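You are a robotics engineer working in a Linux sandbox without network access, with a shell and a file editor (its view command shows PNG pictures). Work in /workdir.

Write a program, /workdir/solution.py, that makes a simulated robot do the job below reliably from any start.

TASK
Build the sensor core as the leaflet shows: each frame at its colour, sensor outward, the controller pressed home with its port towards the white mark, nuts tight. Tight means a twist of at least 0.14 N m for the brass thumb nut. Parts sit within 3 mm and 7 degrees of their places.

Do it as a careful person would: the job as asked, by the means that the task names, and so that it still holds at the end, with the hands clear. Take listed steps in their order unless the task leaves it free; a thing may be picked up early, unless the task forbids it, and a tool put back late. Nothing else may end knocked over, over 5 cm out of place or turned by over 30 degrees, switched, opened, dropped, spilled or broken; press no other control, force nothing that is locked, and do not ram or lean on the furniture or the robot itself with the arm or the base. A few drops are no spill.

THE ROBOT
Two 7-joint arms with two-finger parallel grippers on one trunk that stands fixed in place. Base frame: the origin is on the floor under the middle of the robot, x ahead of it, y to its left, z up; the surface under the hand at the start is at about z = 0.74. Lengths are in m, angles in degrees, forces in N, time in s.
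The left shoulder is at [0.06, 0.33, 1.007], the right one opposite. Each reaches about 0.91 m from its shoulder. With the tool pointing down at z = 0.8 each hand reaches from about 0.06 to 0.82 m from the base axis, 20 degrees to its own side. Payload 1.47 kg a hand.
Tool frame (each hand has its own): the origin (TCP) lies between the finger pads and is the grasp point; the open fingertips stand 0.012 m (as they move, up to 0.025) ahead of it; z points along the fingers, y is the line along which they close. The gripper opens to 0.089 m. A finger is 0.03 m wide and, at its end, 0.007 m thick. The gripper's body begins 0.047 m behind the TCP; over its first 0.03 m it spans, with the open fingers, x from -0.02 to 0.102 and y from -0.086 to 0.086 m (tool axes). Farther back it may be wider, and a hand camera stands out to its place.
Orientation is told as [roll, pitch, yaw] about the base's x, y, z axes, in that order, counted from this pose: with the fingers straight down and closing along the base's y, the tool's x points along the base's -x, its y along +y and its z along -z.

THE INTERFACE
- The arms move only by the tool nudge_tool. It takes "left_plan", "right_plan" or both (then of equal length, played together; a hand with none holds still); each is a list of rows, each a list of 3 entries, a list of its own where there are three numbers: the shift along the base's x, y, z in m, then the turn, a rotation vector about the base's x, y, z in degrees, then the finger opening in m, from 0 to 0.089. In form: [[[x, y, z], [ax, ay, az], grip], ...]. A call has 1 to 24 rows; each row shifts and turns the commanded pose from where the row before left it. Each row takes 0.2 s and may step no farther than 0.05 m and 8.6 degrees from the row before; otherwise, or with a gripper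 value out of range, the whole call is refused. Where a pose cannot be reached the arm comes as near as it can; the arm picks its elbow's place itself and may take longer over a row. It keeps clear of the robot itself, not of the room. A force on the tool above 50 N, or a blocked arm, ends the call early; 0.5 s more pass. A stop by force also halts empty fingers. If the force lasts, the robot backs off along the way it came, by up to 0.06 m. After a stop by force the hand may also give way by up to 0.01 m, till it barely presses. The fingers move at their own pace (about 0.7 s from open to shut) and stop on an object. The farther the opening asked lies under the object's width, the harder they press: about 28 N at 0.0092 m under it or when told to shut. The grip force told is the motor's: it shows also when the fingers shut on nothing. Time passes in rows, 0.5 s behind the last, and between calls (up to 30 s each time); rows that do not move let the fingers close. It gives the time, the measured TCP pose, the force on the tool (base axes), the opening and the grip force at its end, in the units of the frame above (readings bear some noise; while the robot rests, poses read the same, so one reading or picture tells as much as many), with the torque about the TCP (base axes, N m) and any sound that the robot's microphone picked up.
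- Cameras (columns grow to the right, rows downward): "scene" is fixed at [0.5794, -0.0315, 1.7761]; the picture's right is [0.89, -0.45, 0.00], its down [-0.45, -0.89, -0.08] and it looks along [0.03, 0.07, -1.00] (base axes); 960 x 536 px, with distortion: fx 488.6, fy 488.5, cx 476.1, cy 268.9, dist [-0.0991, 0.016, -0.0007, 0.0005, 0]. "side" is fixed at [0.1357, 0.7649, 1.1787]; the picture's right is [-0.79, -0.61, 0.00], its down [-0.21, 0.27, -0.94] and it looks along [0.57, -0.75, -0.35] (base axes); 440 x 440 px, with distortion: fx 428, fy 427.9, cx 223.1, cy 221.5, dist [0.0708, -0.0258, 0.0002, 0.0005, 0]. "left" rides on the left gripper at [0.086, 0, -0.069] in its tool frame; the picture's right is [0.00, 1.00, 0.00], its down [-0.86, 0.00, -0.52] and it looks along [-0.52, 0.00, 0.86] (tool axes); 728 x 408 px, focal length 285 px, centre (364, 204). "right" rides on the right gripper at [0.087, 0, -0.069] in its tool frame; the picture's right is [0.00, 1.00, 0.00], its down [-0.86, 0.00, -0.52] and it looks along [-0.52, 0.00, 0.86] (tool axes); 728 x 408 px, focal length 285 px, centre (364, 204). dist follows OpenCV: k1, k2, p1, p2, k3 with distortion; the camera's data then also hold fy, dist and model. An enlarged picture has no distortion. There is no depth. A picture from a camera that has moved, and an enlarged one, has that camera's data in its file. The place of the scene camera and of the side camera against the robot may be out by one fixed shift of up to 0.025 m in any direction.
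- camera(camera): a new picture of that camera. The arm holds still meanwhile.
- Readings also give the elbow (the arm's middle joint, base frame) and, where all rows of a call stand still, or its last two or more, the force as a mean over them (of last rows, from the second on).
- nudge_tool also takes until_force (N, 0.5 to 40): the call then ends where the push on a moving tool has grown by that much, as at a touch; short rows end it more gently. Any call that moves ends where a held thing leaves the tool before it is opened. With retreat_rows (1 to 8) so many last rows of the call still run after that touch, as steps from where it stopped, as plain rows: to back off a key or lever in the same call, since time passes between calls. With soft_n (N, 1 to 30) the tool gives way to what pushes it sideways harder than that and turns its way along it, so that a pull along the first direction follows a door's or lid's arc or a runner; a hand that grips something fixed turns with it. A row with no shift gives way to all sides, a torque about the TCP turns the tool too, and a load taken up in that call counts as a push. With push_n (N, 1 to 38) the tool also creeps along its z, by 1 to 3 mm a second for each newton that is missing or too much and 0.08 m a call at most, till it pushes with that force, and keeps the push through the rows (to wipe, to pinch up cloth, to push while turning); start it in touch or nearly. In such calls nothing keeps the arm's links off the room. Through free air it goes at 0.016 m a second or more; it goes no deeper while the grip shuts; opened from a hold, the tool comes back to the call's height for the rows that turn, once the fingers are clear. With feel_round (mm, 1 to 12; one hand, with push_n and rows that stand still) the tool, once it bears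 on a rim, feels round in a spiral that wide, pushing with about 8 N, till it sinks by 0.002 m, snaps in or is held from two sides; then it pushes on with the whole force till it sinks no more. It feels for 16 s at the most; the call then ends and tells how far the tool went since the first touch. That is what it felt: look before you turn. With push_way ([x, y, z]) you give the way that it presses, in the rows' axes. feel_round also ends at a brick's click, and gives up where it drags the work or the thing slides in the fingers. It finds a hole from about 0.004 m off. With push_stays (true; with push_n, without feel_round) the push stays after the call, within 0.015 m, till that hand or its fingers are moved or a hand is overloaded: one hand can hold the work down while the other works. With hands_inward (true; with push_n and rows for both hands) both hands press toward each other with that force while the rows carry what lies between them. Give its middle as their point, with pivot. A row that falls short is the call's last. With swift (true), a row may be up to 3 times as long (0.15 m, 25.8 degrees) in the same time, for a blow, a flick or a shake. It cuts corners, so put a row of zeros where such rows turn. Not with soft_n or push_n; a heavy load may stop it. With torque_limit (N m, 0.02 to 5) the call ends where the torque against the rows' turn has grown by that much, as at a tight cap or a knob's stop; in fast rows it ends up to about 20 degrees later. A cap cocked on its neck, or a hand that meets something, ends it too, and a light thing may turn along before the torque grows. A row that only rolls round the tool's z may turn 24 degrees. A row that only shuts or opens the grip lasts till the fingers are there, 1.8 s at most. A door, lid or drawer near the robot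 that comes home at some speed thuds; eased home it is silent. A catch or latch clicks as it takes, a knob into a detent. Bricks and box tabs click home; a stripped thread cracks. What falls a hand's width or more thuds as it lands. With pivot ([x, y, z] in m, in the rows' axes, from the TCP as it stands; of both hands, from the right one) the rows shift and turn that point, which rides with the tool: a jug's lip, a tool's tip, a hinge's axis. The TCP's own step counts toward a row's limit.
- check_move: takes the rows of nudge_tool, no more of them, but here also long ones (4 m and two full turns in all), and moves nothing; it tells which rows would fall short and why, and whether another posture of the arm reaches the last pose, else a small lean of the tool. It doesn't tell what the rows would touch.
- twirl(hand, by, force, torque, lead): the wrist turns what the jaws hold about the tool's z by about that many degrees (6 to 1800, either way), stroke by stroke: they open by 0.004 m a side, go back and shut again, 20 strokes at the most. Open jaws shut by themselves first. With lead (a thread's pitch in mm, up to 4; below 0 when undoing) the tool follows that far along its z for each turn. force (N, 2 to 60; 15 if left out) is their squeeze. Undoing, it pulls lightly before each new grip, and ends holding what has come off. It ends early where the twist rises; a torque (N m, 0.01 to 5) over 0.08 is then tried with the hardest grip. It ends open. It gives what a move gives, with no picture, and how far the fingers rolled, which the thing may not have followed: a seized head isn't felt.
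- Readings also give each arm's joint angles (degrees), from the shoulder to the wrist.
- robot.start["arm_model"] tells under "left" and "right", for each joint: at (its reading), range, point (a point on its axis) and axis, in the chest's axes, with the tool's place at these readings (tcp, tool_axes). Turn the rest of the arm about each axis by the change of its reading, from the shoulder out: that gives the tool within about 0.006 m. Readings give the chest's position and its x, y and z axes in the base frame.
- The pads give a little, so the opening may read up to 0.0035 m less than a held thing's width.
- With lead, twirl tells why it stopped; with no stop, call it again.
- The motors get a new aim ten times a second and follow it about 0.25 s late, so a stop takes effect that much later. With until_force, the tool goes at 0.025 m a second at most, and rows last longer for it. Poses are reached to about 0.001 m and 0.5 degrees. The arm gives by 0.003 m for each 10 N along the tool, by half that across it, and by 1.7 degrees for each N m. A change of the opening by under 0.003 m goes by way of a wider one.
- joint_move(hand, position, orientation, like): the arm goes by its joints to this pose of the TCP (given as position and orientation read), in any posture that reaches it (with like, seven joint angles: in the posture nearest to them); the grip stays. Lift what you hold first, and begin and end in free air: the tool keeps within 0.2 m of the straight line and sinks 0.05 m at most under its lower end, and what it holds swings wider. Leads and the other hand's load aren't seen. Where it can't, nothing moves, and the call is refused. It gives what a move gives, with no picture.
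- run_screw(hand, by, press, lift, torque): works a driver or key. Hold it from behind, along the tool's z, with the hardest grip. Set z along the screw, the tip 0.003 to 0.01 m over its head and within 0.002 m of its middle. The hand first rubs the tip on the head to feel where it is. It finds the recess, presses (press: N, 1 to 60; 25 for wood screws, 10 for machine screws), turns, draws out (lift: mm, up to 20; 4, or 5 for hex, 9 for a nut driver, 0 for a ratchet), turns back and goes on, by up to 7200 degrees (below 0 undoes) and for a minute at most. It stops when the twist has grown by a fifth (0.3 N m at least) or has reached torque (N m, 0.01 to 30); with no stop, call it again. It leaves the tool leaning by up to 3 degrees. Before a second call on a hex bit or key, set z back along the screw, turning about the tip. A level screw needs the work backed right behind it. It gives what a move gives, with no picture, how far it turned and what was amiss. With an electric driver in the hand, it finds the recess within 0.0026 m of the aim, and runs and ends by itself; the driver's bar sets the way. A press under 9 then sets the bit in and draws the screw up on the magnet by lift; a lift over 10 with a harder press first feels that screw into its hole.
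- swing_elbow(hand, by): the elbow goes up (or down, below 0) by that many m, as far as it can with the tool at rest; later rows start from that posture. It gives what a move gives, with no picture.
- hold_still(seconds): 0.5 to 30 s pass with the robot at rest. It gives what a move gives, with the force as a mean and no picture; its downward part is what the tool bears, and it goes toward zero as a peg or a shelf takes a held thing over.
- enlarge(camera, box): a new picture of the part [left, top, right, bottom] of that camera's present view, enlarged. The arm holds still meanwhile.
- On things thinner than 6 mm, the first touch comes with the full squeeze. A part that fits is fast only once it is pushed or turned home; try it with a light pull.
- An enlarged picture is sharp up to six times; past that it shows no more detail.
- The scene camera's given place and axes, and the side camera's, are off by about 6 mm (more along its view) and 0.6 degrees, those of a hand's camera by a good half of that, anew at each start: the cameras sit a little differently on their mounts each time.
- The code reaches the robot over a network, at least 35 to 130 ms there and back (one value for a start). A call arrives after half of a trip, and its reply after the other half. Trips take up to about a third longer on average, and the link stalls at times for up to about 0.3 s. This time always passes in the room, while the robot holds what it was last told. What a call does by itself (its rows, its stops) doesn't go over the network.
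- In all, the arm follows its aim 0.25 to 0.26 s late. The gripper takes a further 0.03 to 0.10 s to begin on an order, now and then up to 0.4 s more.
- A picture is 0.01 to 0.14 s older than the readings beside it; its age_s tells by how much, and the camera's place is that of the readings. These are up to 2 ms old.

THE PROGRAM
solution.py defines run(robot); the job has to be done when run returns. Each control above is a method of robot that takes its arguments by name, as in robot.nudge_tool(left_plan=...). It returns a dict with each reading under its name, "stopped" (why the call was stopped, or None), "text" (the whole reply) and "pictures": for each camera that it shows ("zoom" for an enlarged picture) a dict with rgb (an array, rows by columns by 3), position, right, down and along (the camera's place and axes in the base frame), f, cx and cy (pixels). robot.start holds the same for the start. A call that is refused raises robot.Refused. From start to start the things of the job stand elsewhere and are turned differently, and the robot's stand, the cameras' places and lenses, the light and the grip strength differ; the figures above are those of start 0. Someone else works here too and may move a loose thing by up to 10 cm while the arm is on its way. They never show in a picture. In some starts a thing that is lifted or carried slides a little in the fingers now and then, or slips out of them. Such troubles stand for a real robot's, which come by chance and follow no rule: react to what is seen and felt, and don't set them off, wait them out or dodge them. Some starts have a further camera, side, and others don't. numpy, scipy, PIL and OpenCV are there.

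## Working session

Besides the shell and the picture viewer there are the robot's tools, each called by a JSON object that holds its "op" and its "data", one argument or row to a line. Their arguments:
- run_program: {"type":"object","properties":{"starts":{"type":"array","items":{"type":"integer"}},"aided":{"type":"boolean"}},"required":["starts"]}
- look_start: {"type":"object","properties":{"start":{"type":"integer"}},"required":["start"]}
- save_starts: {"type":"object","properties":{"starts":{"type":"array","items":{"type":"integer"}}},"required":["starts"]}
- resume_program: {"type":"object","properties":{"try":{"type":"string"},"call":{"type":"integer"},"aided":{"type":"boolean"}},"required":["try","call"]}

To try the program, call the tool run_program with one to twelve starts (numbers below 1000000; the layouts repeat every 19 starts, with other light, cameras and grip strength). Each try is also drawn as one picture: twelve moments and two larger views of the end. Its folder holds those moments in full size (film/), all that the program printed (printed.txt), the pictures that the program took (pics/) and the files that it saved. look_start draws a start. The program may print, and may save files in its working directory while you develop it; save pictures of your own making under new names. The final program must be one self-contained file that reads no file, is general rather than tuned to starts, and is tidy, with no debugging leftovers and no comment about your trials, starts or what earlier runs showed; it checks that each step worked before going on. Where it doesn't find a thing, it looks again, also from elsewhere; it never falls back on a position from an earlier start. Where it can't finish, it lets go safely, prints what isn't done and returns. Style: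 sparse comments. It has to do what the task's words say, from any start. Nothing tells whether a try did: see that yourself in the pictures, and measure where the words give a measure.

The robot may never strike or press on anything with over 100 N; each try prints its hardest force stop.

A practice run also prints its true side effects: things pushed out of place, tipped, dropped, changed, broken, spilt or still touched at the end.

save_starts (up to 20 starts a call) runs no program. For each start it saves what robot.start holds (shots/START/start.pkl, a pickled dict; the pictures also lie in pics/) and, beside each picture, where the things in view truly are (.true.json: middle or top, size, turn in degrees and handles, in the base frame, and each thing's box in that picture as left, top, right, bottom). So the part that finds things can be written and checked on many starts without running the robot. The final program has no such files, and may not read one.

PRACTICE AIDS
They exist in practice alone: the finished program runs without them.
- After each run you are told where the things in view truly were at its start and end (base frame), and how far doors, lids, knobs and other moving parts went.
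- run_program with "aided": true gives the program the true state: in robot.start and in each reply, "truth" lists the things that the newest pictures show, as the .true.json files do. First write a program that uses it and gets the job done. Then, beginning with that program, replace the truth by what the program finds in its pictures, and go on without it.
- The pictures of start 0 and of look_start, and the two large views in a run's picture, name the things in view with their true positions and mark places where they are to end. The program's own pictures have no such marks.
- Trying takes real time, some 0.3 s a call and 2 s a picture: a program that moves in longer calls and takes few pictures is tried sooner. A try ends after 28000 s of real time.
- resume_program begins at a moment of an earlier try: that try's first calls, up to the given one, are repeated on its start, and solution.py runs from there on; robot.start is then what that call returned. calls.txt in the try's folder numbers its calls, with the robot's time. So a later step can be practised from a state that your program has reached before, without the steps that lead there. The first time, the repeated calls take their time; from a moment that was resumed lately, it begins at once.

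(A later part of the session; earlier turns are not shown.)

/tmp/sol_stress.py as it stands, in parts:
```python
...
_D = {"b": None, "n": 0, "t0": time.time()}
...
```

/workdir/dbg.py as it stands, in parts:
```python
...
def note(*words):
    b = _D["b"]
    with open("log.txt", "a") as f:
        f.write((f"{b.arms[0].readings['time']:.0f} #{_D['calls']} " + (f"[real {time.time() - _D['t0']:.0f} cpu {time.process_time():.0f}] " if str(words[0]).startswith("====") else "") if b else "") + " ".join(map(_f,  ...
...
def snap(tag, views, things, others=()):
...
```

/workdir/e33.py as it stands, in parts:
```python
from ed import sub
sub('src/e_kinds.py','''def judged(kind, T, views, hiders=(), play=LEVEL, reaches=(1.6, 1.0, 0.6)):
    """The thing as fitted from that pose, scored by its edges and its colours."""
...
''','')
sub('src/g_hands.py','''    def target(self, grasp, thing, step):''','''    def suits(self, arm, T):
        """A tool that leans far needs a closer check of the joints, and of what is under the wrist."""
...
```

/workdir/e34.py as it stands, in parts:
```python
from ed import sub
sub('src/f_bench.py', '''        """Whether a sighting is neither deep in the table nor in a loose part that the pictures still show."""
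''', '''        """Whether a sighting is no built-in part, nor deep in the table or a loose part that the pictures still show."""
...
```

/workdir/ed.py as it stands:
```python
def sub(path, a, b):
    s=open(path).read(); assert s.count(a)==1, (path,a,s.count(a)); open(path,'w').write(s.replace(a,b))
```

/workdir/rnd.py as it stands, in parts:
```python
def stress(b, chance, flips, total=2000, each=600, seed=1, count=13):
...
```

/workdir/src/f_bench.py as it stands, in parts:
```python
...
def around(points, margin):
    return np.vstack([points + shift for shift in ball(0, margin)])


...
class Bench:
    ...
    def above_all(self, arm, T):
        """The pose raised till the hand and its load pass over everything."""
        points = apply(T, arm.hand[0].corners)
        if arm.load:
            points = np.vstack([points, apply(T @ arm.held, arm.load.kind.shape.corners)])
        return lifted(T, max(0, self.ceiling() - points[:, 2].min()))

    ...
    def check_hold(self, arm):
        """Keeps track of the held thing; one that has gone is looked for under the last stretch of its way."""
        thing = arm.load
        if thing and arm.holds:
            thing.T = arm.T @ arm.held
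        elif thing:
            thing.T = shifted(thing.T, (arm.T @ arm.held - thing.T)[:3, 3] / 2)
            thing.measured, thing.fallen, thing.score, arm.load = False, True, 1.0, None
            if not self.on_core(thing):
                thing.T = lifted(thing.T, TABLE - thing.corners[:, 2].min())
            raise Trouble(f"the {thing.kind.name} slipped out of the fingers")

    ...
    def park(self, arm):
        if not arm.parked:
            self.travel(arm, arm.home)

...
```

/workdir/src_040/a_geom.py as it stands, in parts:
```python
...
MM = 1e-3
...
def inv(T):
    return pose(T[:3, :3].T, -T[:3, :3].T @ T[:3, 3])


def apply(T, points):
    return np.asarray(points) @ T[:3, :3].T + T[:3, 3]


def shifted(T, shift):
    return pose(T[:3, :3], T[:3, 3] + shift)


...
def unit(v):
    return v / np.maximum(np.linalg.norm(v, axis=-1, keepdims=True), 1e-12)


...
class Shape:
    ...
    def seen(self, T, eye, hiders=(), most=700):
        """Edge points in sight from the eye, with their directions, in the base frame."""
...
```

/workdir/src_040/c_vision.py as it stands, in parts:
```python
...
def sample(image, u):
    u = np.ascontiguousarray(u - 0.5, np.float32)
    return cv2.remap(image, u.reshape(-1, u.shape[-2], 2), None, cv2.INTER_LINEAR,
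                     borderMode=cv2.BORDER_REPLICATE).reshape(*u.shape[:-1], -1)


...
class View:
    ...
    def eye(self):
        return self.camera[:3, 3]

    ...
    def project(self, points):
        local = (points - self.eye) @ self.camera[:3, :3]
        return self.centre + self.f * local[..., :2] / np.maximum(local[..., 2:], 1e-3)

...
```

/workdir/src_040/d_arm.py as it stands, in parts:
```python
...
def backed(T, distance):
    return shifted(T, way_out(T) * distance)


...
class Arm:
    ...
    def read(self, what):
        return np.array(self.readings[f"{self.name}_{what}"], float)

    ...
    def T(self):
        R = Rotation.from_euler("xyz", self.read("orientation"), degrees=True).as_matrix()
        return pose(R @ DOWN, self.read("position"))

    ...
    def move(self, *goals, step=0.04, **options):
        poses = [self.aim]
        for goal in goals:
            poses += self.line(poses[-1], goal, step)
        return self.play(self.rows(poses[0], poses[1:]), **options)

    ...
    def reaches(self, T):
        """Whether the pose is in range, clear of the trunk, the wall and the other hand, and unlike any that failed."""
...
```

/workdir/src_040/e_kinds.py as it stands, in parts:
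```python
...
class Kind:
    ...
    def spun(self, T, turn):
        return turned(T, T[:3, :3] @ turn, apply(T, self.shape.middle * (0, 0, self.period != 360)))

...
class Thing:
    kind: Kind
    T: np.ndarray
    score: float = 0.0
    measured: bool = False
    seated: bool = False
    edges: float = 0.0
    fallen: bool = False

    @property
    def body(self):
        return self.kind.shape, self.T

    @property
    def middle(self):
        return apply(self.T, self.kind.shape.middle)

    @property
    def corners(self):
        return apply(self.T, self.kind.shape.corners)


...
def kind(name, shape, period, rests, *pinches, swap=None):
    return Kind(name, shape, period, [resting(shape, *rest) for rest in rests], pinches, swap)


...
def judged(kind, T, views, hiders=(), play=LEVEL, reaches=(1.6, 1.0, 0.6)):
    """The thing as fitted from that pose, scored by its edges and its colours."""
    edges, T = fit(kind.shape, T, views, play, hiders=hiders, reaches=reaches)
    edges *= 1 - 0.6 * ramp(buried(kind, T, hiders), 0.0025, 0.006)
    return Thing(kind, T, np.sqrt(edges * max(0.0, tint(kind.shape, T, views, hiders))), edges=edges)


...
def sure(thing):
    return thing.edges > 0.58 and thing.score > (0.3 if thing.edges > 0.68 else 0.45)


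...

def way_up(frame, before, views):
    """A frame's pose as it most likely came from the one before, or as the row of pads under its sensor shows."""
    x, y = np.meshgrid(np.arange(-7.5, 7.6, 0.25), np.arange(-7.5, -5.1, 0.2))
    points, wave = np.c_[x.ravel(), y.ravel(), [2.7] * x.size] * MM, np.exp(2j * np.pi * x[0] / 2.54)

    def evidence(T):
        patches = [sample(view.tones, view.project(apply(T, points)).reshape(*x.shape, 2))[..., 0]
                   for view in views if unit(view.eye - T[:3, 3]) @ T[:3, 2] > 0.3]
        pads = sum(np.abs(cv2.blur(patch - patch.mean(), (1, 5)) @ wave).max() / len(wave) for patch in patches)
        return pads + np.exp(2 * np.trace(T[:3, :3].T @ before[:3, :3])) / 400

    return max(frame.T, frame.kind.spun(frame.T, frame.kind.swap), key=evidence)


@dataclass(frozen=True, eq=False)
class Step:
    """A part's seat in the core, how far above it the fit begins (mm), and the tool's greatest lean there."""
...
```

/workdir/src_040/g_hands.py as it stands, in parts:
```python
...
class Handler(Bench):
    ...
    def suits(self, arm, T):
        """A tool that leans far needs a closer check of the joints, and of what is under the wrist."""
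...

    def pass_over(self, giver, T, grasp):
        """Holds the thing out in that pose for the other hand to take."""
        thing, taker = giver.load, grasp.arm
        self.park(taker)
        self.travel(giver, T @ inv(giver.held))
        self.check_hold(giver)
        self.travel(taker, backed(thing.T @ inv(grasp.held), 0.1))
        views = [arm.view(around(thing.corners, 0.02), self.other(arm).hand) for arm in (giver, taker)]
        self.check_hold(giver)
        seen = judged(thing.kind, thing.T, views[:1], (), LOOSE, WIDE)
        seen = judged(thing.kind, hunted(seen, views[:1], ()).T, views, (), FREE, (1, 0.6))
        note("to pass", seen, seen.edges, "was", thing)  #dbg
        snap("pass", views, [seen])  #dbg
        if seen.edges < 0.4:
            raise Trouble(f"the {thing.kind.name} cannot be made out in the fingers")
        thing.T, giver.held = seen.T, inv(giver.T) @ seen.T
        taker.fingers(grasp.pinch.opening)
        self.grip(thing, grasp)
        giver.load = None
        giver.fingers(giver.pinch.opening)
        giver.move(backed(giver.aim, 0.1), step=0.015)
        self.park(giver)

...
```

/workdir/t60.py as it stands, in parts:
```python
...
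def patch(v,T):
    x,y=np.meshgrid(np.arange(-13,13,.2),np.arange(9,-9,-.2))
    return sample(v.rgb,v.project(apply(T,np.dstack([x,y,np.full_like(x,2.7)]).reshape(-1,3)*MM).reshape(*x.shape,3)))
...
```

View /workdir/v/a.jpg

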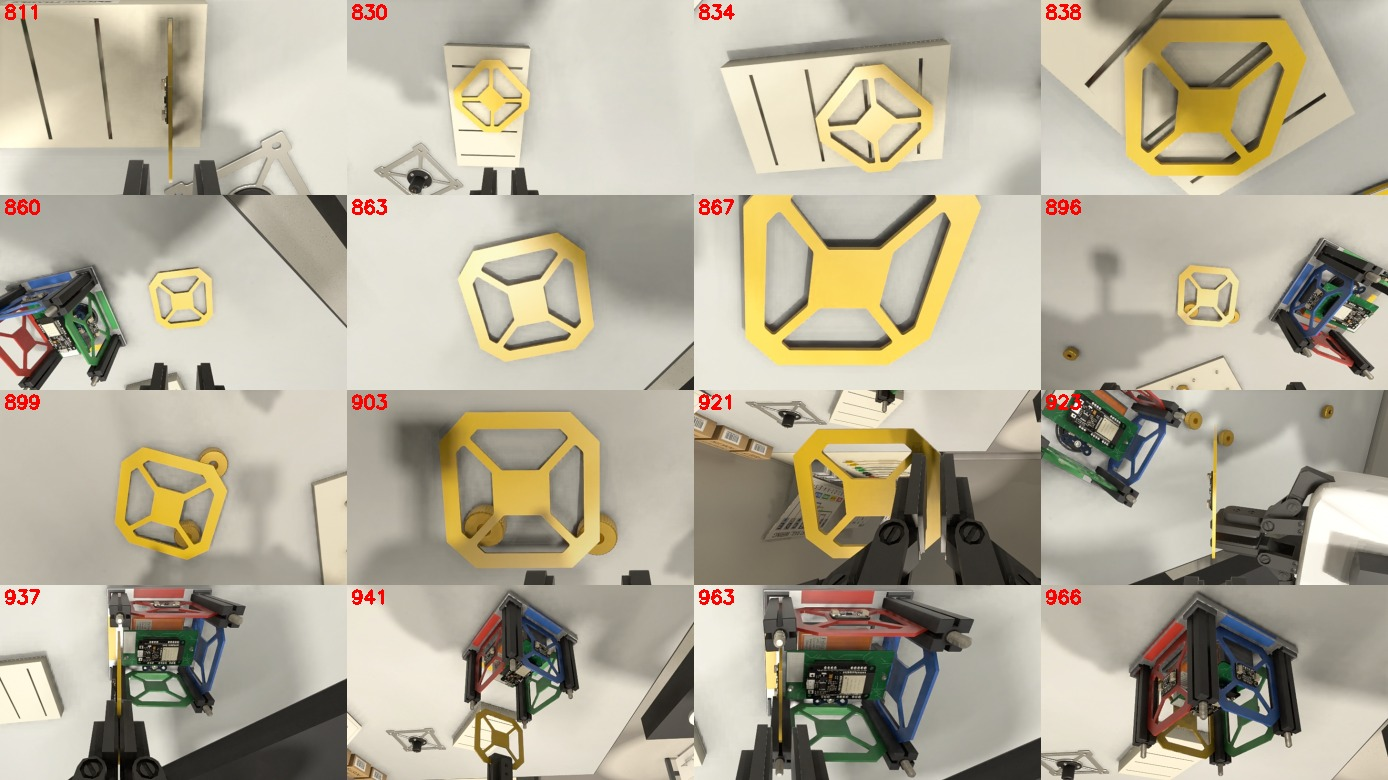

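```bash
cd /workdir && cp -r src src_041 && cat > e35.py <<'EOF'
from ed import sub
s=open('src/e_kinds.py').read()
a=s.index('def way_up(');b=s.index('@dataclass(frozen=True, eq=False)\nclass Step')
s=s[:a]+'''def pads(T, views):
    """How plainly the pictures show the row of pads along the lower edge of a frame's sensor."""
    x, y = np.meshgrid(np.arange(-7.5, 7.6, 0.25), np.arange(-7.5, -5.1, 0.2))
    points, wave = np.c_[x.ravel(), y.ravel(), [2.7] * x.size] * MM, np.exp(2j * np.pi * x[0] / 2.54)
    patches = [sample(view.tones, view.project(apply(T, points)).reshape(*x.shape, 2))[..., 0]
               for view in views if unit(view.eye - T[:3, 3]) @ T[:3, 2] > 0.3]
    return sum(np.abs(cv2.blur(patch - patch.mean(), (1, 5)) @ wave).max() / len(wave) for patch in patches)


def way_up(frame, before, views):
    """A frame's pose as it most likely came from the one before, or as its sensor shows."""
    return max(frame.T, frame.kind.spun(frame.T, frame.kind.swap),
               key=lambda T: pads(T, views) + np.exp(2 * np.trace(T[:3, :3].T @ before[:3, :3])) / 400)


'''+s[b:]
open('src/e_kinds.py','w').write(s)
sub('src/e_kinds.py','''    fallen: bool = False
''','''    fallen: bool = False
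    face_seen: bool = False
''')
sub('src/f_bench.py','''            thing.measured, thing.fallen, thing.score, arm.load = False, True, 1.0, None
''','''            thing.measured = thing.face_seen = False
            thing.fallen, thing.score, arm.load = True, 1.0, None
''')
sub('src/g_hands.py','''    def pass_over(self, giver, T, grasp):
''','''    def upside_down(self, frame, eye):
        """Looks under a frame that is held out face down, since its back does not tell which way is up."""
        start, face = eye.aim, frame.T[:3, 2]
        spots = (self.above_all(eye, shifted(backed(start, back), face * aside))
                 for aside, back in product((0.12, 0.09), (-0.05, -0.02)))
        spot = next((T for T in spots if eye.reaches(T) and self.suits(eye, T)), None)
        note("peek", frame.face_seen, face, spot)  #dbg
        if frame.face_seen or face[2] > 0 or spot is None:
            return False
        eye.move(spot, step=0.015)
        views = [eye.view(around(frame.corners, 0.005))]
        eye.move(start, step=0.015)
        frame.face_seen, T = True, judged(frame.kind, frame.T, views, (), (1,) * 6).T
        note("pads", float(pads(T, views)), float(pads(frame.kind.spun(T, frame.kind.swap), views)), float(unit(views[0].eye - T[:3, 3]) @ T[:3, 2]))  #dbg
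        snap("peek", views, [Thing(frame.kind, T)])  #dbg
        return pads(frame.kind.spun(T, frame.kind.swap), views) > 1.3 * pads(T, views)

    def pass_over(self, giver, T, grasp):
''')
sub('src/g_hands.py','''        thing.T, giver.held = seen.T, inv(giver.T) @ seen.T
        taker.fingers''','''        thing.T = seen.T
        wrong = self.upside_down(thing, taker)
        giver.held = inv(giver.T) @ (thing.kind.spun(seen.T, thing.kind.swap) if wrong else seen.T)
        self.check_hold(giver)
        if wrong:
            return self.park(taker)
        taker.fingers''')
EOF
python3 e35.py && cat s9.py rnd.py; cat s7.py | head -50; grep -h " stop " runs/0[234]*/log.txt | grep -v "changed by as much\|torque" | cut -c1-220 | sed 's/^[0-9]* #[0-9]* //' | sort | uniq -c | sort -rn | grep -v "left the\|leaves" | head -20
```

```text
def stress(b, chance, flips, total=2000, each=600, seed=1, count=13):
    rng, dropped = np.random.default_rng(seed + int(abs(b.robot.start["right_position"][1]) * 1e4)), []
    chosen, persist0 = list(STEPS[:count]), b.persist
    b.left = lambda: [s for s in chosen if s not in b.done]
    def flip(step):
        kind = step.kind; rests, target0 = kind.rests, b.target
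        over = next(r for r in rests if r[2, 2] < -0.99)
        kind.rests, b.target = [over] + [r for r in rests if r is not over], lambda *a: None
        try:
            for _ in range(4):
                thing = b.find(kind)
                if thing.T[2, 2] < -0.9:
                    break
                try:
                    grasp = b.choose(thing, step); b.pick(thing, grasp); b.lift(grasp.arm); b.set_down(grasp.arm)
                except Trouble as t:
                    note("FLIP trouble", t); b.recover(lambda thing: True)
        finally:
            kind.rests, b.target = rests, target0
        note("FLIPPED", thing)
    def persist(action, *args, **kw):
        if action != b.attempt:
            return persist0(action, *args, **kw)
        _D["step"] = args[0]
        try:
            _D["limit"] = min(total, time.time() - _D["t0"] + each)
            if args[0].kind.name in flips and rng.random() < flips[args[0].kind.name]:
                flip(args[0])
            persist0(action, *args, tries=24)
        except Lost as e:
            note("GAVE UP", e)
            print("GAVE UP", args[0].kind.name, e)
            if time.time() - _D["t0"] > total or args[0].kind in (DECK, POSTS, TOP): raise
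            chosen.remove(args[0]); b.finish()
    b.persist = persist
    lift0 = b.lift
    def lift(arm, height=0.025):
        lift0(arm, height)
        todo = []
        if arm.load is not b.core and rng.random() < chance.get(arm.load.kind.name.split()[0], chance[""]) and dropped.count(_D["step"]) < 2:
            way, r = norm((b.core.middle - arm.load.middle)[:2]), rng.random()
            todo = [(rng.uniform(0.15, 1), 0) if r < 0.45 else (1, rng.uniform(0.005, max(0.01, way - 0.05))) if r < 0.92 else ("hover", 0)]
            dropped.append(_D["step"])
        target = todo and todo[0] and todo[0][0] in ("hover", "near") and b.target(hold_of(arm), arm.load, _D["step"])
        if todo and todo[0] and todo[0][0] in ("hover", "near") and not target:
            return
        spec = todo.pop(0) if todo else None
        if target:
            hover = lifted(b.core.T @ target[1] @ inv(arm.held), _D["step"].entry * MM + 0.016)
            way = unit((arm.aim - hover)[:3, 3] * (1, 1, 0))
            if spec[0] == "hover":
                b.travel(arm, hover); rows = arm.rows(arm.aim, [arm.aim])
            else:
                b.travel(arm, b.above_all(arm, shifted(hover, way * (spec[1] + 0.04))))
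                rows = arm.rows(arm.aim, arm.line(arm.aim, shifted(arm.aim, way * -0.05), 0.015))
            for r in rows[-3:]: r[2] = arm.pinch.width * MM + 0.005
            arm.play(rows); b.robot.hold_still(seconds=1); arm.fingers(0)
            note("DROPPED", spec, arm.gap)
            b.check_hold(arm)
        elif spec:
            up, far = spec
            top = b.above_all(arm, arm.aim)
            top = lifted(arm.aim, (top - arm.aim)[2, 3] * (1 if up == "core" else up))
            rows = arm.rows(arm.aim, arm.line(arm.aim, top, 0.02))
            if up == "core":
                arm.play(rows); b.check_hold(arm)
                goal = shifted(arm.aim, (apply(b.core.T, np.r_[far, 0] * MM) - arm.load.middle) * (1, 1, 0))
                b.travel(arm, goal)
                rows = arm.rows(arm.aim, [arm.aim])
            elif far:
                arm.play(rows); b.check_hold(arm)
                way = unit((b.core.middle - arm.load.middle) * (1, 1, 0))
                rows = arm.rows(arm.aim, arm.line(arm.aim, shifted(arm.aim, way * (far + 0.07)), 0.035))
            for r in rows[-3 if far else -2:]: r[2] = arm.pinch.width * MM + 0.005
            arm.play(rows)
            b.robot.hold_still(seconds=1)
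            arm.fingers(0)
            note("DROPPED", spec, arm.gap)
            b.check_hold(arm)
    b.lift = lift

_print = print
def print(*w):
    note("PRINT", *w) if str(w[0]).startswith("Also") else None
    if not str(w[0]).startswith(("Trying", "Also")): _print(*w)
def only(b): stress(b, {"": 0.28, "top": 0.5, "motor": 0.5, "battery": 0.5, "deck": 0.4, "controller": 0.4}, {"top frame": 0.25})

def stress(b, chance, flips, total=2000, each=600, seed=1, count=13):
    rng, dropped = np.random.default_rng(seed + int(abs(b.robot.start["right_position"][1]) * 1e4)), []
    chosen, persist0 = list(STEPS[:count]), b.persist
    b.left = lambda: [s for s in chosen if s not in b.done]
    def flip(step):
        kind = step.kind; rests, target0 = kind.rests, b.target
        over = next(r for r in rests if r[2, 2] < -0.99)
        kind.rests, b.target = [over] + [r for r in rests if r is not over], lambda *a: None
        try:
            for _ in range(4):
                thing = b.find(kind)
                if thing.T[2, 2] < -0.9:
                    break
                try:
                    grasp = b.choose(thing, step); b.pick(thing, grasp); b.lift(grasp.arm); b.set_down(grasp.arm)
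                except Trouble as t:
                    note("FLIP trouble", t); b.recover(lambda thing: True)
        finally:
            kind.rests, b.target = rests, target0
        note("FLIPPED", thing)
    def persist(action, *args, **kw):
        if action != b.attempt:
            return persist0(action, *args, **kw)
        _D["step"] = args[0]
        try:
            _D["limit"] = min(total, time.time() - _D["t0"] + each)
            if args[0].kind.name in flips and rng.random() < flips[args[0].kind.name]:
                flip(args[0])
            persist0(action, *args, tries=24)
        except Lost as e:
            note("GAVE UP", e)
            print("GAVE UP", args[0].kind.name, e)
            if time.time() - _D["t0"] > total or args[0].kind in (DECK, POSTS, TOP): raise
            chosen.remove(args[0]); b.finish()
    b.persist = persist
    lift0 = b.lift
    def lift(arm, height=0.025):
        lift0(arm, height)
        todo = []
        if arm.load is not b.core and rng.random() < chance.get(arm.load.kind.name.split()[0], chance[""]) and dropped.count(_D["step"]) < 2:
            way, r = norm((b.core.middle - arm.load.middle)[:2]), rng.random()
            todo = [(rng.uniform(0.15, 1), 0) if r < 0.45 else (1, rng.uniform(0.005, max(0.01, way - 0.05))) if r < 0.92 else ("hover", 0)]
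            dropped.append(_D["step"])
        target = todo and todo[0] and todo[0][0] in ("hover", "near") and b.target(hold_of(arm), arm.load, _D["step"])
        if todo and todo[0] and todo[0][0] in ("hover", "near") and not target:
            return
        spec = todo.pop(0) if todo else None
        if target:
            hover = lifted(b.core.T @ target[1] @ inv(arm.held), _D["step"].entry * MM + 0.016)
            way = unit((arm.aim - hover)[:3, 3] * (1, 1, 0))
            if spec[0] == "hover":
                b.travel(arm, hover); rows = arm.rows(arm.aim, [arm.aim])
            else:
                b.travel(arm, b.above_all(arm, shifted(hover, way * (spec[1] + 0.04))))
                rows = arm.rows(arm.aim, arm.line(arm.aim, shifted(arm.aim, way * -0.05), 0.015))
            for r in rows[-3:]: r[2] = arm.pinch.width * MM + 0.005
            arm.play(rows); b.robot.hold_still(seconds=1); arm.fingers(0)
            note("DROPPED", spec, arm.gap)
            b.check_hold(arm)
        elif spec:
            up, far = spec
            top = b.above_all(arm, arm.aim)
            top = lifted(arm.aim, (top - arm.aim)[2, 3] * (1 if up == "core" else up))
            rows = arm.rows(arm.aim, arm.line(arm.aim, top, 0.02))
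            if up == "core":
                arm.play(rows); b.check_hold(arm)
                goal = shifted(arm.aim, (apply(b.core.T, np.r_[far, 0] * MM) - arm.load.middle) * (1, 1, 0))
                b.travel(arm, goal)
                rows = arm.rows(arm.aim, [arm.aim])
            elif far:
                arm.play(rows); b.check_hold(arm)
                way = unit((b.core.middle - arm.load.middle) * (1, 1, 0))
                rows = arm.rows(arm.aim, arm.line(arm.aim, shifted(arm.aim, way * (far + 0.07)), 0.035))
            for r in rows[-3 if far else -2:]: r[2] = arm.pinch.width * MM + 0.005
            arm.play(rows)
            b.robot.hold_still(seconds=1)
            arm.fingers(0)
            note("DROPPED", spec, arm.gap)
            b.check_hold(arm)
    b.lift = lift

_print = print
def print(*w):
    note("PRINT", *w) if str(w[0]).startswith("Also") else None
    if not str(w[0]).startswith(("Trying", "Also")): _print(*w)

def only(b):
    _D["limit"] = 600
    b.left = lambda: [s for s in STEPS[:1] if s not in b.done]
      1 stop right stopped in row 9 (right hand): the arm was blocked (forearm on something outside); the commanded pose is now the measured one [-0.90 0.20 0.10]
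      1 stop right stopped in row 12 (right hand): the arm was blocked (forearm on something outside); the commanded pose is now the measured one [-0.10 0.10 -0.70]
      1 stop right stopped in row 10 (right hand): the arm was blocked; the commanded pose is now the measured one [0.10 -0.60 0.00]
      1 stop left stopped in row 3 (left hand): the arm was blocked (forearm on something outside); the commanded pose is now the measured one [0.50 -0.70 -0.90]
      1 stop left stopped in row 1 (left hand): the force on the tool passed its limit at 50 N (the readings are from after the stop); the commanded pose is now the measured one [1.3 1.1 3.9]
      1 stop left stopped in row 1 (left hand): the force on the tool passed its limit at 50 N (the readings are from after the stop); the commanded pose is now the measured one [-0.50 -0.20 0.40]
```

```bash
cd /workdir && grep -B7 -A5 "passed its limit" runs/0[234]*/log.txt | cut -c1-210; grep -h "to pass" runs/0[34]*/log.txt | cut -c1-150 | head -30
```

```text
runs/020_start1/log.txt-413 #286   snap k026_close
runs/020_start1/log.txt-427 #300 THIN 0 6 0 tilt <blue frame (348.9,422.7,740.7|119.4) s0.89> z 765 [-1.00 -2.4 7.9] -> 766 [-2.9 -2.4 11.0] gap 0.4 [13.9]
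runs/020_start1/log.txt-427 #301 SOUND stopped in row 3 (left hand): the held thing left the tool; the commanded pose is now the measured one [stopped text time chest position chest axes stopped in row 3 (left 
runs/020_start1/log.txt-429 #301 stop left stopped in row 3 (left hand): the held thing left the tool; the commanded pose is now the measured one [-0.50 -0.30 0.50]
runs/020_start1/log.txt-435 #307   snap k027_wide
runs/020_start1/log.txt-438 #310 located <blue frame (353.5,425.5,740.4|-60.3 t0.2) s0.87> from [<blue frame (353.5,425.3,740.7|-60.5) s0.90>] was <blue frame (348.9,422.7,740.7|119.4) s0.89>
runs/020_start1/log.txt-438 #310   snap k028_close
runs/020_start1/log.txt:453 #326 stop left stopped in row 1 (left hand): the force on the tool passed its limit at 50 N (the readings are from after the stop); the commanded pose is now the measured one [1.3 1.
runs/020_start1/log.txt-453 #326 THIN 0 6 6 tilt <blue frame (353.5,425.5,740.4|-60.3) s0.87> z 765 [-2.1 -0.60 6.5] -> 767 [0.60 1.00 3.8] gap 2.2 [0.00]
--
runs/020_start4/log.txt-166 #99   snap k011_wide
runs/020_start4/log.txt-170 #102 located <blue frame (361.4,184.6,740.7|-26.6 t1.1) s0.89> from [<blue frame (361.2,184.5,741.0|-26.5) s0.90>] was <blue frame (361.5,184.7,741.0|153.4) s0.90>
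runs/020_start4/log.txt-170 #102   snap k012_close
runs/020_start4/log.txt-182 #113 THIN 10 6 6 tilt <blue frame (361.4,184.6,740.7|-26.6 t1.1) s0.89> z 769 [-0.60 -1.2 6.3] -> 768 [-0.80 0.40 6.9] gap 6.6 [0.60]
runs/020_start4/log.txt-189 #120   snap k013_wide
runs/020_start4/log.txt-198 #123 located <blue frame (296.3,228.0,741.3|-22.6 t0.6) s0.88> from [<blue frame (296.3,228.1,741.0|-22.7) s0.87> <blue frame (296.1,227.3,742.7|67.1 t180.0) s0.69> <blue frame (295.
runs/020_start4/log.txt-198 #123   snap k014_close
runs/020_start4/log.txt:217 #140 stop left stopped in row 1 (left hand): the force on the tool passed its limit at 50 N (the readings are from after the stop); the commanded pose is now the measured one [-0.50 
runs/020_start4/log.txt-217 #140 THIN 0 14 0 tilt <blue frame (296.3,228.0,741.3|-22.6) s0.88> z 765 [-4.8 -2.5 14.7] -> 765 [-0.70 0.70 0.70] gap 8.5 [26.3]
runs/020_start4/log.txt-218 #141 THIN  up 8.1 [26.1]
runs/020_start4/log.txt-220 #142 THIN  3 8.3 [16.4]
runs/020_start4/log.txt-221 #143 THIN  0 7.7 [25.3]
runs/020_start4/log.txt-228 #150   snap k015_wide
1345 #1009 to pass <green frame (450.3,99.8,950.2|-164.8 t132.9) s0.00> 0.683 was <green frame (449.9,99.8,949.7|-165.1 t131.3) s0.90>
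1402 #993 to pass <blue frame (449.9,-101.1,950.2|-179.9 t31.2) s0.70> 0.666 was <blue frame (450.1,-100.5,950.0|179.8 t31.1) s0.88>
1734 #1248 to pass <yellow frame (449.7,-100.4,950.2|1.3 t148.7) s0.68> 0.67 was <yellow frame (449.9,-100.2,949.5|0.1 t149.5) s0.85>
1360 #996 to pass <yellow frame (449.5,99.9,950.3|-165.7 t131.5) s0.00> 0.615 was <yellow frame (449.8,99.8,949.9|-164.9 t131.4) s0.89>
1161 #883 to pass <yellow frame (449.9,-99.5,950.1|-155.3 t132.0) s0.18> 0.778 was <yellow frame (450.3,-99.7,950.3|-155.3 t131.6) s0.84>
1146 #792 to pass <blue frame (450.0,-100.8,949.4|-179.6 t33.8) s0.74> 0.695 was <blue frame (449.9,-99.9,950.2|-179.9 t33.3) s0.90>
1527 #1080 to pass <yellow frame (450.5,-100.4,950.4|-165.0 t131.6) s0.39> 0.731 was <yellow frame (450.1,-100.1,949.7|-164.9 t131.4) s0.91>
1221 #836 to pass <blue frame (450.4,-99.7,950.8|-0.3 t151.1) s0.68> 0.744 was <blue frame (450.1,-99.9,949.9|0.2 t151.1) s0.88>
1461 #1001 to pass <green frame (450.3,-99.7,951.1|159.3 t51.0) s0.61> 0.685 was <green frame (450.0,-100.2,950.4|159.0 t51.6) s0.89>
1984 #1335 to pass <green frame (450.4,100.1,949.4|165.4 t47.4) s0.59> 0.662 was <green frame (449.7,100.0,950.1|164.7 t48.8) s0.85>
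927 #709 to pass <green frame (450.7,98.7,950.7|-165.9 t130.8) s0.55> 0.557 was <green frame (450.1,99.9,950.1|-164.7 t131.3) s0.85>
1180 #879 to pass <yellow frame (449.4,-99.0,953.1|23.4 t130.3) s0.78> 0.784 was <yellow frame (449.7,-98.8,952.6|24.0 t130.7) s0.74>
1209 #895 to pass <red frame (451.9,-97.5,950.7|-19.3 t127.4) s0.50> 0.591 was <red frame (450.9,-98.8,949.8|-20.7 t128.6) s0.85>
1634 #1107 to pass <green frame (449.9,100.4,950.1|-0.5 t149.1) s0.73> 0.806 was <green frame (450.1,100.2,950.0|-0.3 t149.2) s0.87>
1054 #818 to pass <blue frame (449.4,99.6,950.2|-15.0 t131.9) s0.30> 0.747 was <blue frame (449.7,99.8,950.0|-14.9 t131.5) s0.92>
1001 #750 to pass <blue frame (450.9,-99.9,951.5|-155.5 t48.6) s0.73> 0.762 was <blue frame (451.3,-99.8,951.1|-155.3 t48.9) s0.89>
1354 #1014 to pass <red frame (450.0,-99.8,949.6|0.4 t149.0) s0.67> 0.756 was <red frame (450.0,-100.0,949.7|0.1 t149.0) s0.91>
1157 #890 to pass <blue frame (450.0,101.8,949.9|-35.3 t48.8) s0.75> 0.731 was <blue frame (450.5,100.1,950.6|-35.4 t48.8) s0.87>
1190 #889 to pass <blue frame (449.3,-99.3,950.4|-165.0 t131.4) s0.59> 0.75 was <blue frame (450.3,-100.0,950.5|-164.9 t131.1) s0.92>
```

```bash
cd /workdir && sed -e 's/dropped.count(_D\["step"\]) < 2/dropped.count(_D["step"]) < 1/' -e 's/list(STEPS\[:count\])/list(STEPS[4:12])/' -e 's/if r < 0.92 else ("hover", 0)/if True else 0/' rnd.py > s10.py && cat >> s10.py <<'EOF'
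def only(b):
    stress(b, {"": 1.0, "post": 0}, {}, total=1100, each=400)
    rng, ud = np.random.default_rng(int(abs(b.robot.start["right_position"][0]) * 1e4)), way_up
    def confused(frame, before, views):
        T = ud(frame, before, views)
        if T[2, 2] < -0.5 and _D.get("confused") is not _D["step"] and sure(frame):
            _D["confused"] = _D["step"]
            if rng.random() < 0.6:
                note("CONFUSED")
                return frame.kind.spun(T, frame.kind.swap)
        return T
    globals()["way_up"] = confused
EOF
./mk s10.py
```

```text
unused ['os']
```

{"op": "run_program", "data": {
  "starts": [71,73,57,5,60,62,64,68]
}}

```text
start 71: the program ran to its end; ended at 1111 s after 783 calls; force stops 0; side effects: none; picture: runs/043_start71/film.png
truly, at the start (base frame, m): core base middle [0.5, 0.157, 0.793], turned 50.0 degrees; yellow sensor frame middle [0.594, 0.417, 0.786], turned -32.0 degrees; red sensor frame middle [0.57, 0.38, 0.786], turned -32.0 degrees; green sensor frame middle [0.547, 0.342, 0.786], turned -32.0 degrees; blue sensor frame middle [0.524, 0.305, 0.786], turned -32.0 degrees; black corner post middle [0.617, -0.056, 0.79], turned -81.0 degrees; black corner post middle [0.624, -0.104, 0.79], turned -81.0 degrees; black corner post middle [0.631, -0.151, 0.79], turned -81.0 degrees; black corner post middle [0.638, -0.199, 0.79], turned -81.0 degrees; orange battery pack middle [0.676, 0.092, 0.748], turned 6.0 degrees; drive motor middle [0.753, 0.31, 0.753], turned 165.0 degrees; green deck board middle [0.765, -0.132, 0.755], turned -103.0 degrees; top frame middle [0.741, 0.412, 0.755], turned -89.0 degrees; brass thumb nut middle [0.462, -0.011, 0.746], turned -91.0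 degrees; brass thumb nut middle [0.59, -0.139, 0.754], turned 163.0 degrees; brass thumb nut middle [0.434, -0.067, 0.746], turned 88.0 degrees
truly, at the end (base frame, m): core base middle [0.48, 0.13, 0.793], turned 51.0 degrees; yellow sensor frame middle [0.511, 0.168, 0.79], turned 141.0 degrees; red sensor frame middle [0.518, 0.098, 0.79], turned 50.0 degrees; green sensor frame middle [0.443, 0.161, 0.79], turned -129.0 degrees; blue sensor frame middle [0.449, 0.092, 0.79], turned -40.0 degrees; black corner post middle [0.473, 0.196, 0.79], turned 51.0 degrees; black corner post middle [0.415, 0.123, 0.79], turned 48.0 degrees; black corner post middle [0.487, 0.064, 0.79], turned -39.0 degrees; black corner post middle [0.547, 0.137, 0.79], turned 51.0 degrees; orange battery pack middle [0.676, 0.092, 0.748], turned 6.0 degrees; drive motor middle [0.753, 0.31, 0.753], turned 165.0 degrees; green deck board middle [0.765, -0.132, 0.755], turned -103.0 degrees; top frame middle [0.741, 0.412, 0.755], turned -89.0 degrees; brass thumb nut middle [0.462, -0.011, 0.746], turned -91.0 degrees; brass thumb nut middle [0.59, -0.139, 0.754], turned 163.0 degrees; brass thumb nut middle [0.434, -0.067, 0.746], turned 88.0 degrees
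The sensor core is built.

start 73: the program ran to its end; ended at 1398 s after 903 calls; force stops 0; side effects: none; picture: runs/043_start73/film.png
truly, at the start (base frame, m): core base middle [0.499, -0.086, 0.793], turned 43.0 degrees; yellow sensor frame middle [0.46, 0.21, 0.786], turned 31.0 degrees; red sensor frame middle [0.483, 0.172, 0.786], turned 31.0 degrees; green sensor frame middle [0.506, 0.135, 0.786], turned 31.0 degrees; blue sensor frame middle [0.529, 0.097, 0.786], turned 31.0 degrees; black corner post middle [0.487, -0.254, 0.79], turned -90.0 degrees; black corner post middle [0.488, -0.302, 0.79], turned -90.0 degrees; black corner post middle [0.488, -0.35, 0.79], turned -90.0 degrees; black corner post middle [0.489, -0.398, 0.79], turned -90.0 degrees; orange battery pack middle [0.637, -0.012, 0.748], turned 172.0 degrees; drive motor middle [0.678, -0.163, 0.753], turned 142.0 degrees; green deck board middle [0.685, -0.309, 0.755], turned -96.0 degrees; top frame middle [0.693, 0.239, 0.755], turned 177.0 degrees; brass thumb nut middle [0.58, -0.287, 0.746], turned -108.0 degrees; brass thumb nut middle [0.436, -0.303, 0.754], turned -90.0 degrees; brass thumb nut middle [0.591, -0.337, 0.746], turned 36.0 degrees
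truly, at the end (base frame, m): core base middle [0.499, -0.086, 0.793], turned 43.0 degrees; yellow sensor frame middle [0.535, -0.052, 0.79], turned 133.0 degrees; red sensor frame middle [0.532, -0.122, 0.79], turned 44.0 degrees; green sensor frame middle [0.465, -0.05, 0.79], turned -138.0 degrees; blue sensor frame middle [0.463, -0.12, 0.79], turned -47.0 degrees; black corner post middle [0.502, -0.019, 0.79], turned -136.0 degrees; black corner post middle [0.433, -0.083, 0.79], turned 44.0 degrees; black corner post middle [0.497, -0.153, 0.79], turned 42.0 degrees; black corner post middle [0.565, -0.089, 0.79], turned 39.0 degrees; orange battery pack middle [0.637, -0.012, 0.748], turned 172.0 degrees; drive motor middle [0.678, -0.163, 0.753], turned 142.0 degrees; green deck board middle [0.685, -0.309, 0.755], turned -96.0 degrees; top frame middle [0.693, 0.239, 0.755], turned 177.0 degrees; brass thumb nut middle [0.58, -0.287, 0.746], turned -108.0 degrees; brass thumb nut middle [0.435, -0.303, 0.754], turned -90.0 degrees; brass thumb nut middle [0.591, -0.337, 0.746], turned 36.0 degrees
The sensor core is built.

start 57: the program ran to its end; ended at 1245 s after 885 calls; force stops 0; side effects: none; picture: runs/043_start57/film.png
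truly, at the start (base frame, m): core base middle [0.623, 0.12, 0.793], turned -177.0 degrees; yellow sensor frame middle [0.586, 0.371, 0.786], turned 11.0 degrees; red sensor frame middle [0.594, 0.328, 0.786], turned 11.0 degrees; green sensor frame middle [0.603, 0.285, 0.786], turned 11.0 degrees; blue sensor frame middle [0.611, 0.241, 0.786], turned 11.0 degrees; black corner post middle [0.661, -0.103, 0.79], turned -90.0 degrees; black corner post middle [0.661, -0.151, 0.79], turned -90.0 degrees; black corner post middle [0.661, -0.199, 0.79], turned -90.0 degrees; black corner post middle [0.661, -0.247, 0.79], turned -90.0 degrees; orange battery pack middle [0.654, -0.01, 0.748], turned -163.0 degrees; drive motor middle [0.766, 0.435, 0.753], turned 158.0 degrees; green deck board middle [0.772, -0.171, 0.755], turned -90.0 degrees; top frame middle [0.778, 0.292, 0.755], turned 82.0 degrees; brass thumb nut middle [0.422, -0.032, 0.746], turned 149.0 degrees; brass thumb nut middle [0.469, -0.079, 0.746], turned -30.0 degrees; brass thumb nut middle [0.578, -0.23, 0.75], turned 151.0 degrees
truly, at the end (base frame, m): core base middle [0.511, 0.08, 0.793], turned -177.0 degrees; yellow sensor frame middle [0.462, 0.077, 0.79], turned -87.0 degrees; red sensor frame middle [0.508, 0.129, 0.79], turned -177.0 degrees; green sensor frame middle [0.513, 0.031, 0.79], turned 3.0 degrees; blue sensor frame middle [0.56, 0.083, 0.79], turned 93.0 degrees; black corner post middle [0.466, 0.03, 0.79], turned 92.0 degrees; black corner post middle [0.56, 0.036, 0.79], turned 3.0 degrees; black corner post middle [0.462, 0.124, 0.79], turned 96.0 degrees; black corner post middle [0.555, 0.129, 0.79], turned 95.0 degrees; orange battery pack middle [0.654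, -0.01, 0.748], turned -163.0 degrees; drive motor middle [0.766, 0.435, 0.753], turned 158.0 degrees; green deck board middle [0.772, -0.171, 0.755], turned -90.0 degrees; top frame middle [0.778, 0.292, 0.755], turned 82.0 degrees; brass thumb nut middle [0.422, -0.032, 0.746], turned 149.0 degrees; brass thumb nut middle [0.469, -0.079, 0.746], turned -30.0 degrees; brass thumb nut middle [0.578, -0.23, 0.749], turned 151.0 degrees
The sensor core is built.

start 5: the program ran to its end; ended at 1307 s after 939 calls; force stops 0; side effects: none; picture: runs/043_start5/film.png
truly, at the start (base frame, m): core base middle [0.408, 0.136, 0.793], turned 65.0 degrees; yellow sensor frame middle [0.451, 0.419, 0.786], turned 21.0 degrees; red sensor frame middle [0.466, 0.378, 0.786], turned 21.0 degrees; green sensor frame middle [0.482, 0.337, 0.786], turned 21.0 degrees; blue sensor frame middle [0.497, 0.296, 0.786], turned 21.0 degrees; black corner post middle [0.527, -0.068, 0.79], turned -96.0 degrees; black corner post middle [0.522, -0.116, 0.79], turned -96.0 degrees; black corner post middle [0.517, -0.164, 0.79], turned -96.0 degrees; black corner post middle [0.511, -0.211, 0.79], turned -96.0 degrees; orange battery pack middle [0.698, -0.026, 0.748], turned 131.0 degrees; drive motor middle [0.737, 0.21, 0.753], turned 159.0 degrees; green deck board middle [0.681, -0.143, 0.755], turned -115.0 degrees; top frame middle [0.669, 0.361, 0.755], turned 7.0 degrees; brass thumb nut middle [0.707, 0.149, 0.746], turned -18.0 degrees; brass thumb nut middle [0.539, 0.002, 0.746], turned -46.0 degrees; brass thumb nut middle [0.462, -0.084, 0.754], turned -53.0 degrees
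truly, at the end (base frame, m): core base middle [0.411, 0.141, 0.793], turned 35.0 degrees; yellow sensor frame middle [0.451, 0.17, 0.79], turned 125.0 degrees; red sensor frame middle [0.439, 0.101, 0.79], turned -145.0 degrees; green sensor frame middle [0.383, 0.182, 0.79], turned 35.0 degrees; blue sensor frame middle [0.37, 0.114, 0.79], turned 125.0 degrees; black corner post middle [0.423, 0.207, 0.79], turned 125.0 degrees; black corner post middle [0.345, 0.153, 0.79], turned -145.0 degrees; black corner post middle [0.399, 0.076, 0.79], turned -56.0 degrees; black corner post middle [0.476, 0.13, 0.79], turned -149.0 degrees; orange battery pack middle [0.698, -0.026, 0.748], turned 131.0 degrees; drive motor middle [0.737, 0.21, 0.753], turned 159.0 degrees; green deck board middle [0.681, -0.143, 0.755], turned -115.0 degrees; top frame middle [0.669, 0.361, 0.755], turned 7.0 degrees; brass thumb nut middle [0.707, 0.149, 0.746], turned -18.0 degrees; brass thumb nut middle [0.539, 0.002, 0.746], turned -46.0 degrees; brass thumb nut middle [0.462, -0.084, 0.754], turned -53.0 degrees
The sensor core is built.

start 60: the program ran to its end; ended at 1210 s after 860 calls; force stops 0; side effects: none; picture: runs/043_start60/film.png
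truly, at the start (base frame, m): core base middle [0.423, 0.124, 0.793], turned -79.0 degrees; yellow sensor frame middle [0.512, 0.404, 0.786], turned -2.0 degrees; red sensor frame middle [0.51, 0.36, 0.786], turned -2.0 degrees; green sensor frame middle [0.508, 0.316, 0.786], turned -2.0 degrees; blue sensor frame middle [0.507, 0.272, 0.786], turned -2.0 degrees; black corner post middle [0.581, -0.089, 0.79], turned -93.0 degrees; black corner post middle [0.578, -0.137, 0.79], turned -93.0 degrees; black corner post middle [0.576, -0.185, 0.79], turned -93.0 degrees; black corner post middle [0.574, -0.233, 0.79], turned -93.0 degrees; orange battery pack middle [0.481, -0.004, 0.748], turned -117.0 degrees; drive motor middle [0.557, 0.072, 0.753], turned -57.0 degrees; green deck board middle [0.732, -0.13, 0.755], turned -86.0 degrees; top frame middle [0.64, 0.347, 0.755], turned -91.0 degrees; brass thumb nut middle [0.421, -0.112, 0.746], turned -81.0 degrees; brass thumb nut middle [0.357, -0.077, 0.746], turned 173.0 degrees; brass thumb nut middle [0.416, -0.329, 0.746], turned -73.0 degrees
truly, at the end (base frame, m): core base middle [0.423, 0.124, 0.793], turned -79.0 degrees; yellow sensor frame middle [0.432, 0.077, 0.79], turned 10.0 degrees; red sensor frame middle [0.375, 0.115, 0.79], turned -80.0 degrees; green sensor frame middle [0.471, 0.133, 0.79], turned 102.0 degrees; blue sensor frame middle [0.413, 0.173, 0.79], turned -169.0 degrees; black corner post middle [0.478, 0.087, 0.79], turned -80.0 degrees; black corner post middle [0.46, 0.179, 0.79], turned 95.0 degrees; black corner post middle [0.368, 0.162, 0.79], turned -79.0 degrees; black corner post middle [0.385, 0.07, 0.79], turned 103.0 degrees; orange battery pack middle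 [0.481, -0.004, 0.748], turned -117.0 degrees; drive motor middle [0.557, 0.072, 0.753], turned -57.0 degrees; green deck board middle [0.732, -0.13, 0.755], turned -86.0 degrees; top frame middle [0.64, 0.347, 0.755], turned -91.0 degrees; brass thumb nut middle [0.421, -0.112, 0.746], turned -81.0 degrees; brass thumb nut middle [0.357, -0.077, 0.746], turned 173.0 degrees; brass thumb nut middle [0.416, -0.329, 0.746], turned -73.0 degrees
The sensor core is built.

start 62: the program ran to its end; ended at 1107 s after 791 calls; force stops 0; side effects: none; picture: runs/043_start62/film.png
truly, at the start (base frame, m): core base middle [0.408, 0.136, 0.793], turned 65.0 degrees; yellow sensor frame middle [0.451, 0.419, 0.786], turned 21.0 degrees; red sensor frame middle [0.466, 0.378, 0.786], turned 21.0 degrees; green sensor frame middle [0.482, 0.337, 0.786], turned 21.0 degrees; blue sensor frame middle [0.497, 0.296, 0.786], turned 21.0 degrees; black corner post middle [0.527, -0.068, 0.79], turned -96.0 degrees; black corner post middle [0.522, -0.116, 0.79], turned -96.0 degrees; black corner post middle [0.517, -0.164, 0.79], turned -96.0 degrees; black corner post middle [0.511, -0.211, 0.79], turned -96.0 degrees; orange battery pack middle [0.698, -0.026, 0.748], turned 131.0 degrees; drive motor middle [0.737, 0.21, 0.753], turned 159.0 degrees; green deck board middle [0.681, -0.143, 0.755], turned -115.0 degrees; top frame middle [0.669, 0.361, 0.755], turned 7.0 degrees; brass thumb nut middle [0.707, 0.149, 0.746], turned -18.0 degrees; brass thumb nut middle [0.539, 0.002, 0.746], turned -46.0 degrees; brass thumb nut middle [0.462, -0.084, 0.754], turned -53.0 degrees
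truly, at the end (base frame, m): core base middle [0.409, 0.14, 0.793], turned 35.0 degrees; yellow sensor frame middle [0.449, 0.17, 0.79], turned 125.0 degrees; red sensor frame middle [0.437, 0.1, 0.79], turned 35.0 degrees; green sensor frame middle [0.381, 0.181, 0.79], turned -145.0 degrees; blue sensor frame middle [0.368, 0.112, 0.79], turned -55.0 degrees; black corner post middle [0.421, 0.206, 0.79], turned -145.0 degrees; black corner post middle [0.343, 0.152, 0.79], turned -145.0 degrees; black corner post middle [0.397, 0.075, 0.79], turned -143.0 degrees; black corner post middle [0.475, 0.129, 0.79], turned -145.0 degrees; orange battery pack middle [0.698, -0.026, 0.748], turned 131.0 degrees; drive motor middle [0.737, 0.21, 0.753], turned 159.0 degrees; green deck board middle [0.681, -0.143, 0.755], turned -115.0 degrees; top frame middle [0.669, 0.361, 0.755], turned 7.0 degrees; brass thumb nut middle [0.707, 0.149, 0.746], turned -18.0 degrees; brass thumb nut middle [0.539, 0.002, 0.746], turned -46.0 degrees; brass thumb nut middle [0.461, -0.084, 0.754], turned -53.0 degrees
The sensor core is built.

start 64: the program ran to its end; ended at 1193 s after 859 calls; force stops 0; side effects: none; picture: runs/043_start64/film.png
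truly, at the start (base frame, m): core base middle [0.686, 0.015, 0.793], turned -106.0 degrees; yellow sensor frame middle [0.554, 0.268, 0.786], turned 2.0 degrees; red sensor frame middle [0.555, 0.224, 0.786], turned 2.0 degrees; green sensor frame middle [0.556, 0.18, 0.786], turned 2.0 degrees; blue sensor frame middle [0.558, 0.136, 0.786], turned 2.0 degrees; black corner post middle [0.661, -0.203, 0.79], turned -90.0 degrees; black corner post middle [0.661, -0.251, 0.79], turned -90.0 degrees; black corner post middle [0.661, -0.299, 0.79], turned -90.0 degrees; black corner post middle [0.661, -0.347, 0.79], turned -90.0 degrees; orange battery pack middle [0.596, -0.46, 0.748], turned -93.0 degrees; drive motor middle [0.757, -0.17, 0.753], turned 83.0 degrees; green deck board middle [0.817, -0.283, 0.755], turned -68.0 degrees; top frame middle [0.735, 0.246, 0.755], turned -115.0 degrees; brass thumb nut middle [0.565, -0.114, 0.746], turned 7.0 degrees; brass thumb nut middle [0.479, -0.125, 0.746], turned 173.0 degrees; brass thumb nut middle [0.589, -0.258, 0.754], turned -109.0 degrees
truly, at the end (base frame, m): core base middle [0.57, 0.002, 0.793], turned -107.0 degrees; yellow sensor frame middle [0.556, -0.046, 0.79], turned -17.0 degrees; red sensor frame middle [0.523, 0.016, 0.79], turned -106.0 degrees; green sensor frame middle [0.617, -0.013, 0.79], turned 73.0 degrees; blue sensor frame middle [0.584, 0.049, 0.79], turned 163.0 degrees; black corner post middle [0.601, -0.057, 0.79], turned -106.0 degrees; black corner post middle [0.628, 0.033, 0.79], turned -105.0 degrees; black corner post middle [0.538, 0.06, 0.79], turned -107.0 degrees; black corner post middle [0.511, -0.03, 0.79], turned -107.0 degrees; orange battery pack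 middle [0.596, -0.46, 0.748], turned -93.0 degrees; drive motor middle [0.757, -0.17, 0.753], turned 83.0 degrees; green deck board middle [0.817, -0.283, 0.755], turned -68.0 degrees; top frame middle [0.735, 0.246, 0.755], turned -115.0 degrees; brass thumb nut middle [0.565, -0.114, 0.746], turned 7.0 degrees; brass thumb nut middle [0.479, -0.125, 0.746], turned 173.0 degrees; brass thumb nut middle [0.589, -0.258, 0.754], turned -109.0 degrees
The sensor core is built.

start 68: the program ran to its end; ended at 1496 s after 984 calls; force stops 0; side effects: none; picture: runs/043_start68/film.png
truly, at the start (base frame, m): core base middle [0.424, 0.057, 0.793], turned -80.0 degrees; yellow sensor frame middle [0.521, 0.362, 0.786], turned -11.0 degrees; red sensor frame middle [0.513, 0.318, 0.786], turned -11.0 degrees; green sensor frame middle [0.504, 0.275, 0.786], turned -11.0 degrees; blue sensor frame middle [0.496, 0.232, 0.786], turned -11.0 degrees; black corner post middle [0.534, -0.149, 0.79], turned -111.0 degrees; black corner post middle [0.517, -0.194, 0.79], turned -111.0 degrees; black corner post middle [0.5, -0.238, 0.79], turned -111.0 degrees; black corner post middle [0.483, -0.283, 0.79], turned -111.0 degrees; orange battery pack middle [0.742, -0.209, 0.748], turned -101.0 degrees; drive motor middle [0.604, -0.026, 0.753], turned -169.0 degrees; green deck board middle [0.616, -0.24, 0.755], turned -109.0 degrees; top frame middle [0.694, 0.213, 0.755], turned 100.0 degrees; brass thumb nut middle [0.595, -0.122, 0.746], turned 178.0 degrees; brass thumb nut middle [0.471, -0.157, 0.754], turned -7.0 degrees; brass thumb nut middle [0.452, -0.22, 0.754], turned -111.0 degrees
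truly, at the end (base frame, m): core base middle [0.424, 0.057, 0.793], turned -80.0 degrees; yellow sensor frame middle [0.432, 0.009, 0.79], turned 10.0 degrees; red sensor frame middle [0.376, 0.049, 0.79], turned -80.0 degrees; green sensor frame middle [0.472, 0.065, 0.79], turned 100.0 degrees; blue sensor frame middle [0.415, 0.105, 0.79], turned -170.0 degrees; black corner post middle [0.479, 0.019, 0.79], turned 99.0 degrees; black corner post middle [0.462, 0.111, 0.79], turned -86.0 degrees; black corner post middle [0.37, 0.096, 0.79], turned -83.0 degrees; black corner post middle [0.386, 0.003, 0.79], turned 100.0 degrees; orange battery pack middle [0.742, -0.209, 0.748], turned -101.0 degrees; drive motor middle [0.604, -0.026, 0.753], turned -169.0 degrees; green deck board middle [0.616, -0.24, 0.755], turned -109.0 degrees; top frame middle [0.694, 0.213, 0.755], turned 100.0 degrees; brass thumb nut middle [0.595, -0.122, 0.746], turned 178.0 degrees; brass thumb nut middle [0.471, -0.157, 0.754], turned -7.0 degrees; brass thumb nut middle [0.451, -0.22, 0.754], turned -111.0 degrees
The sensor core is built.
```

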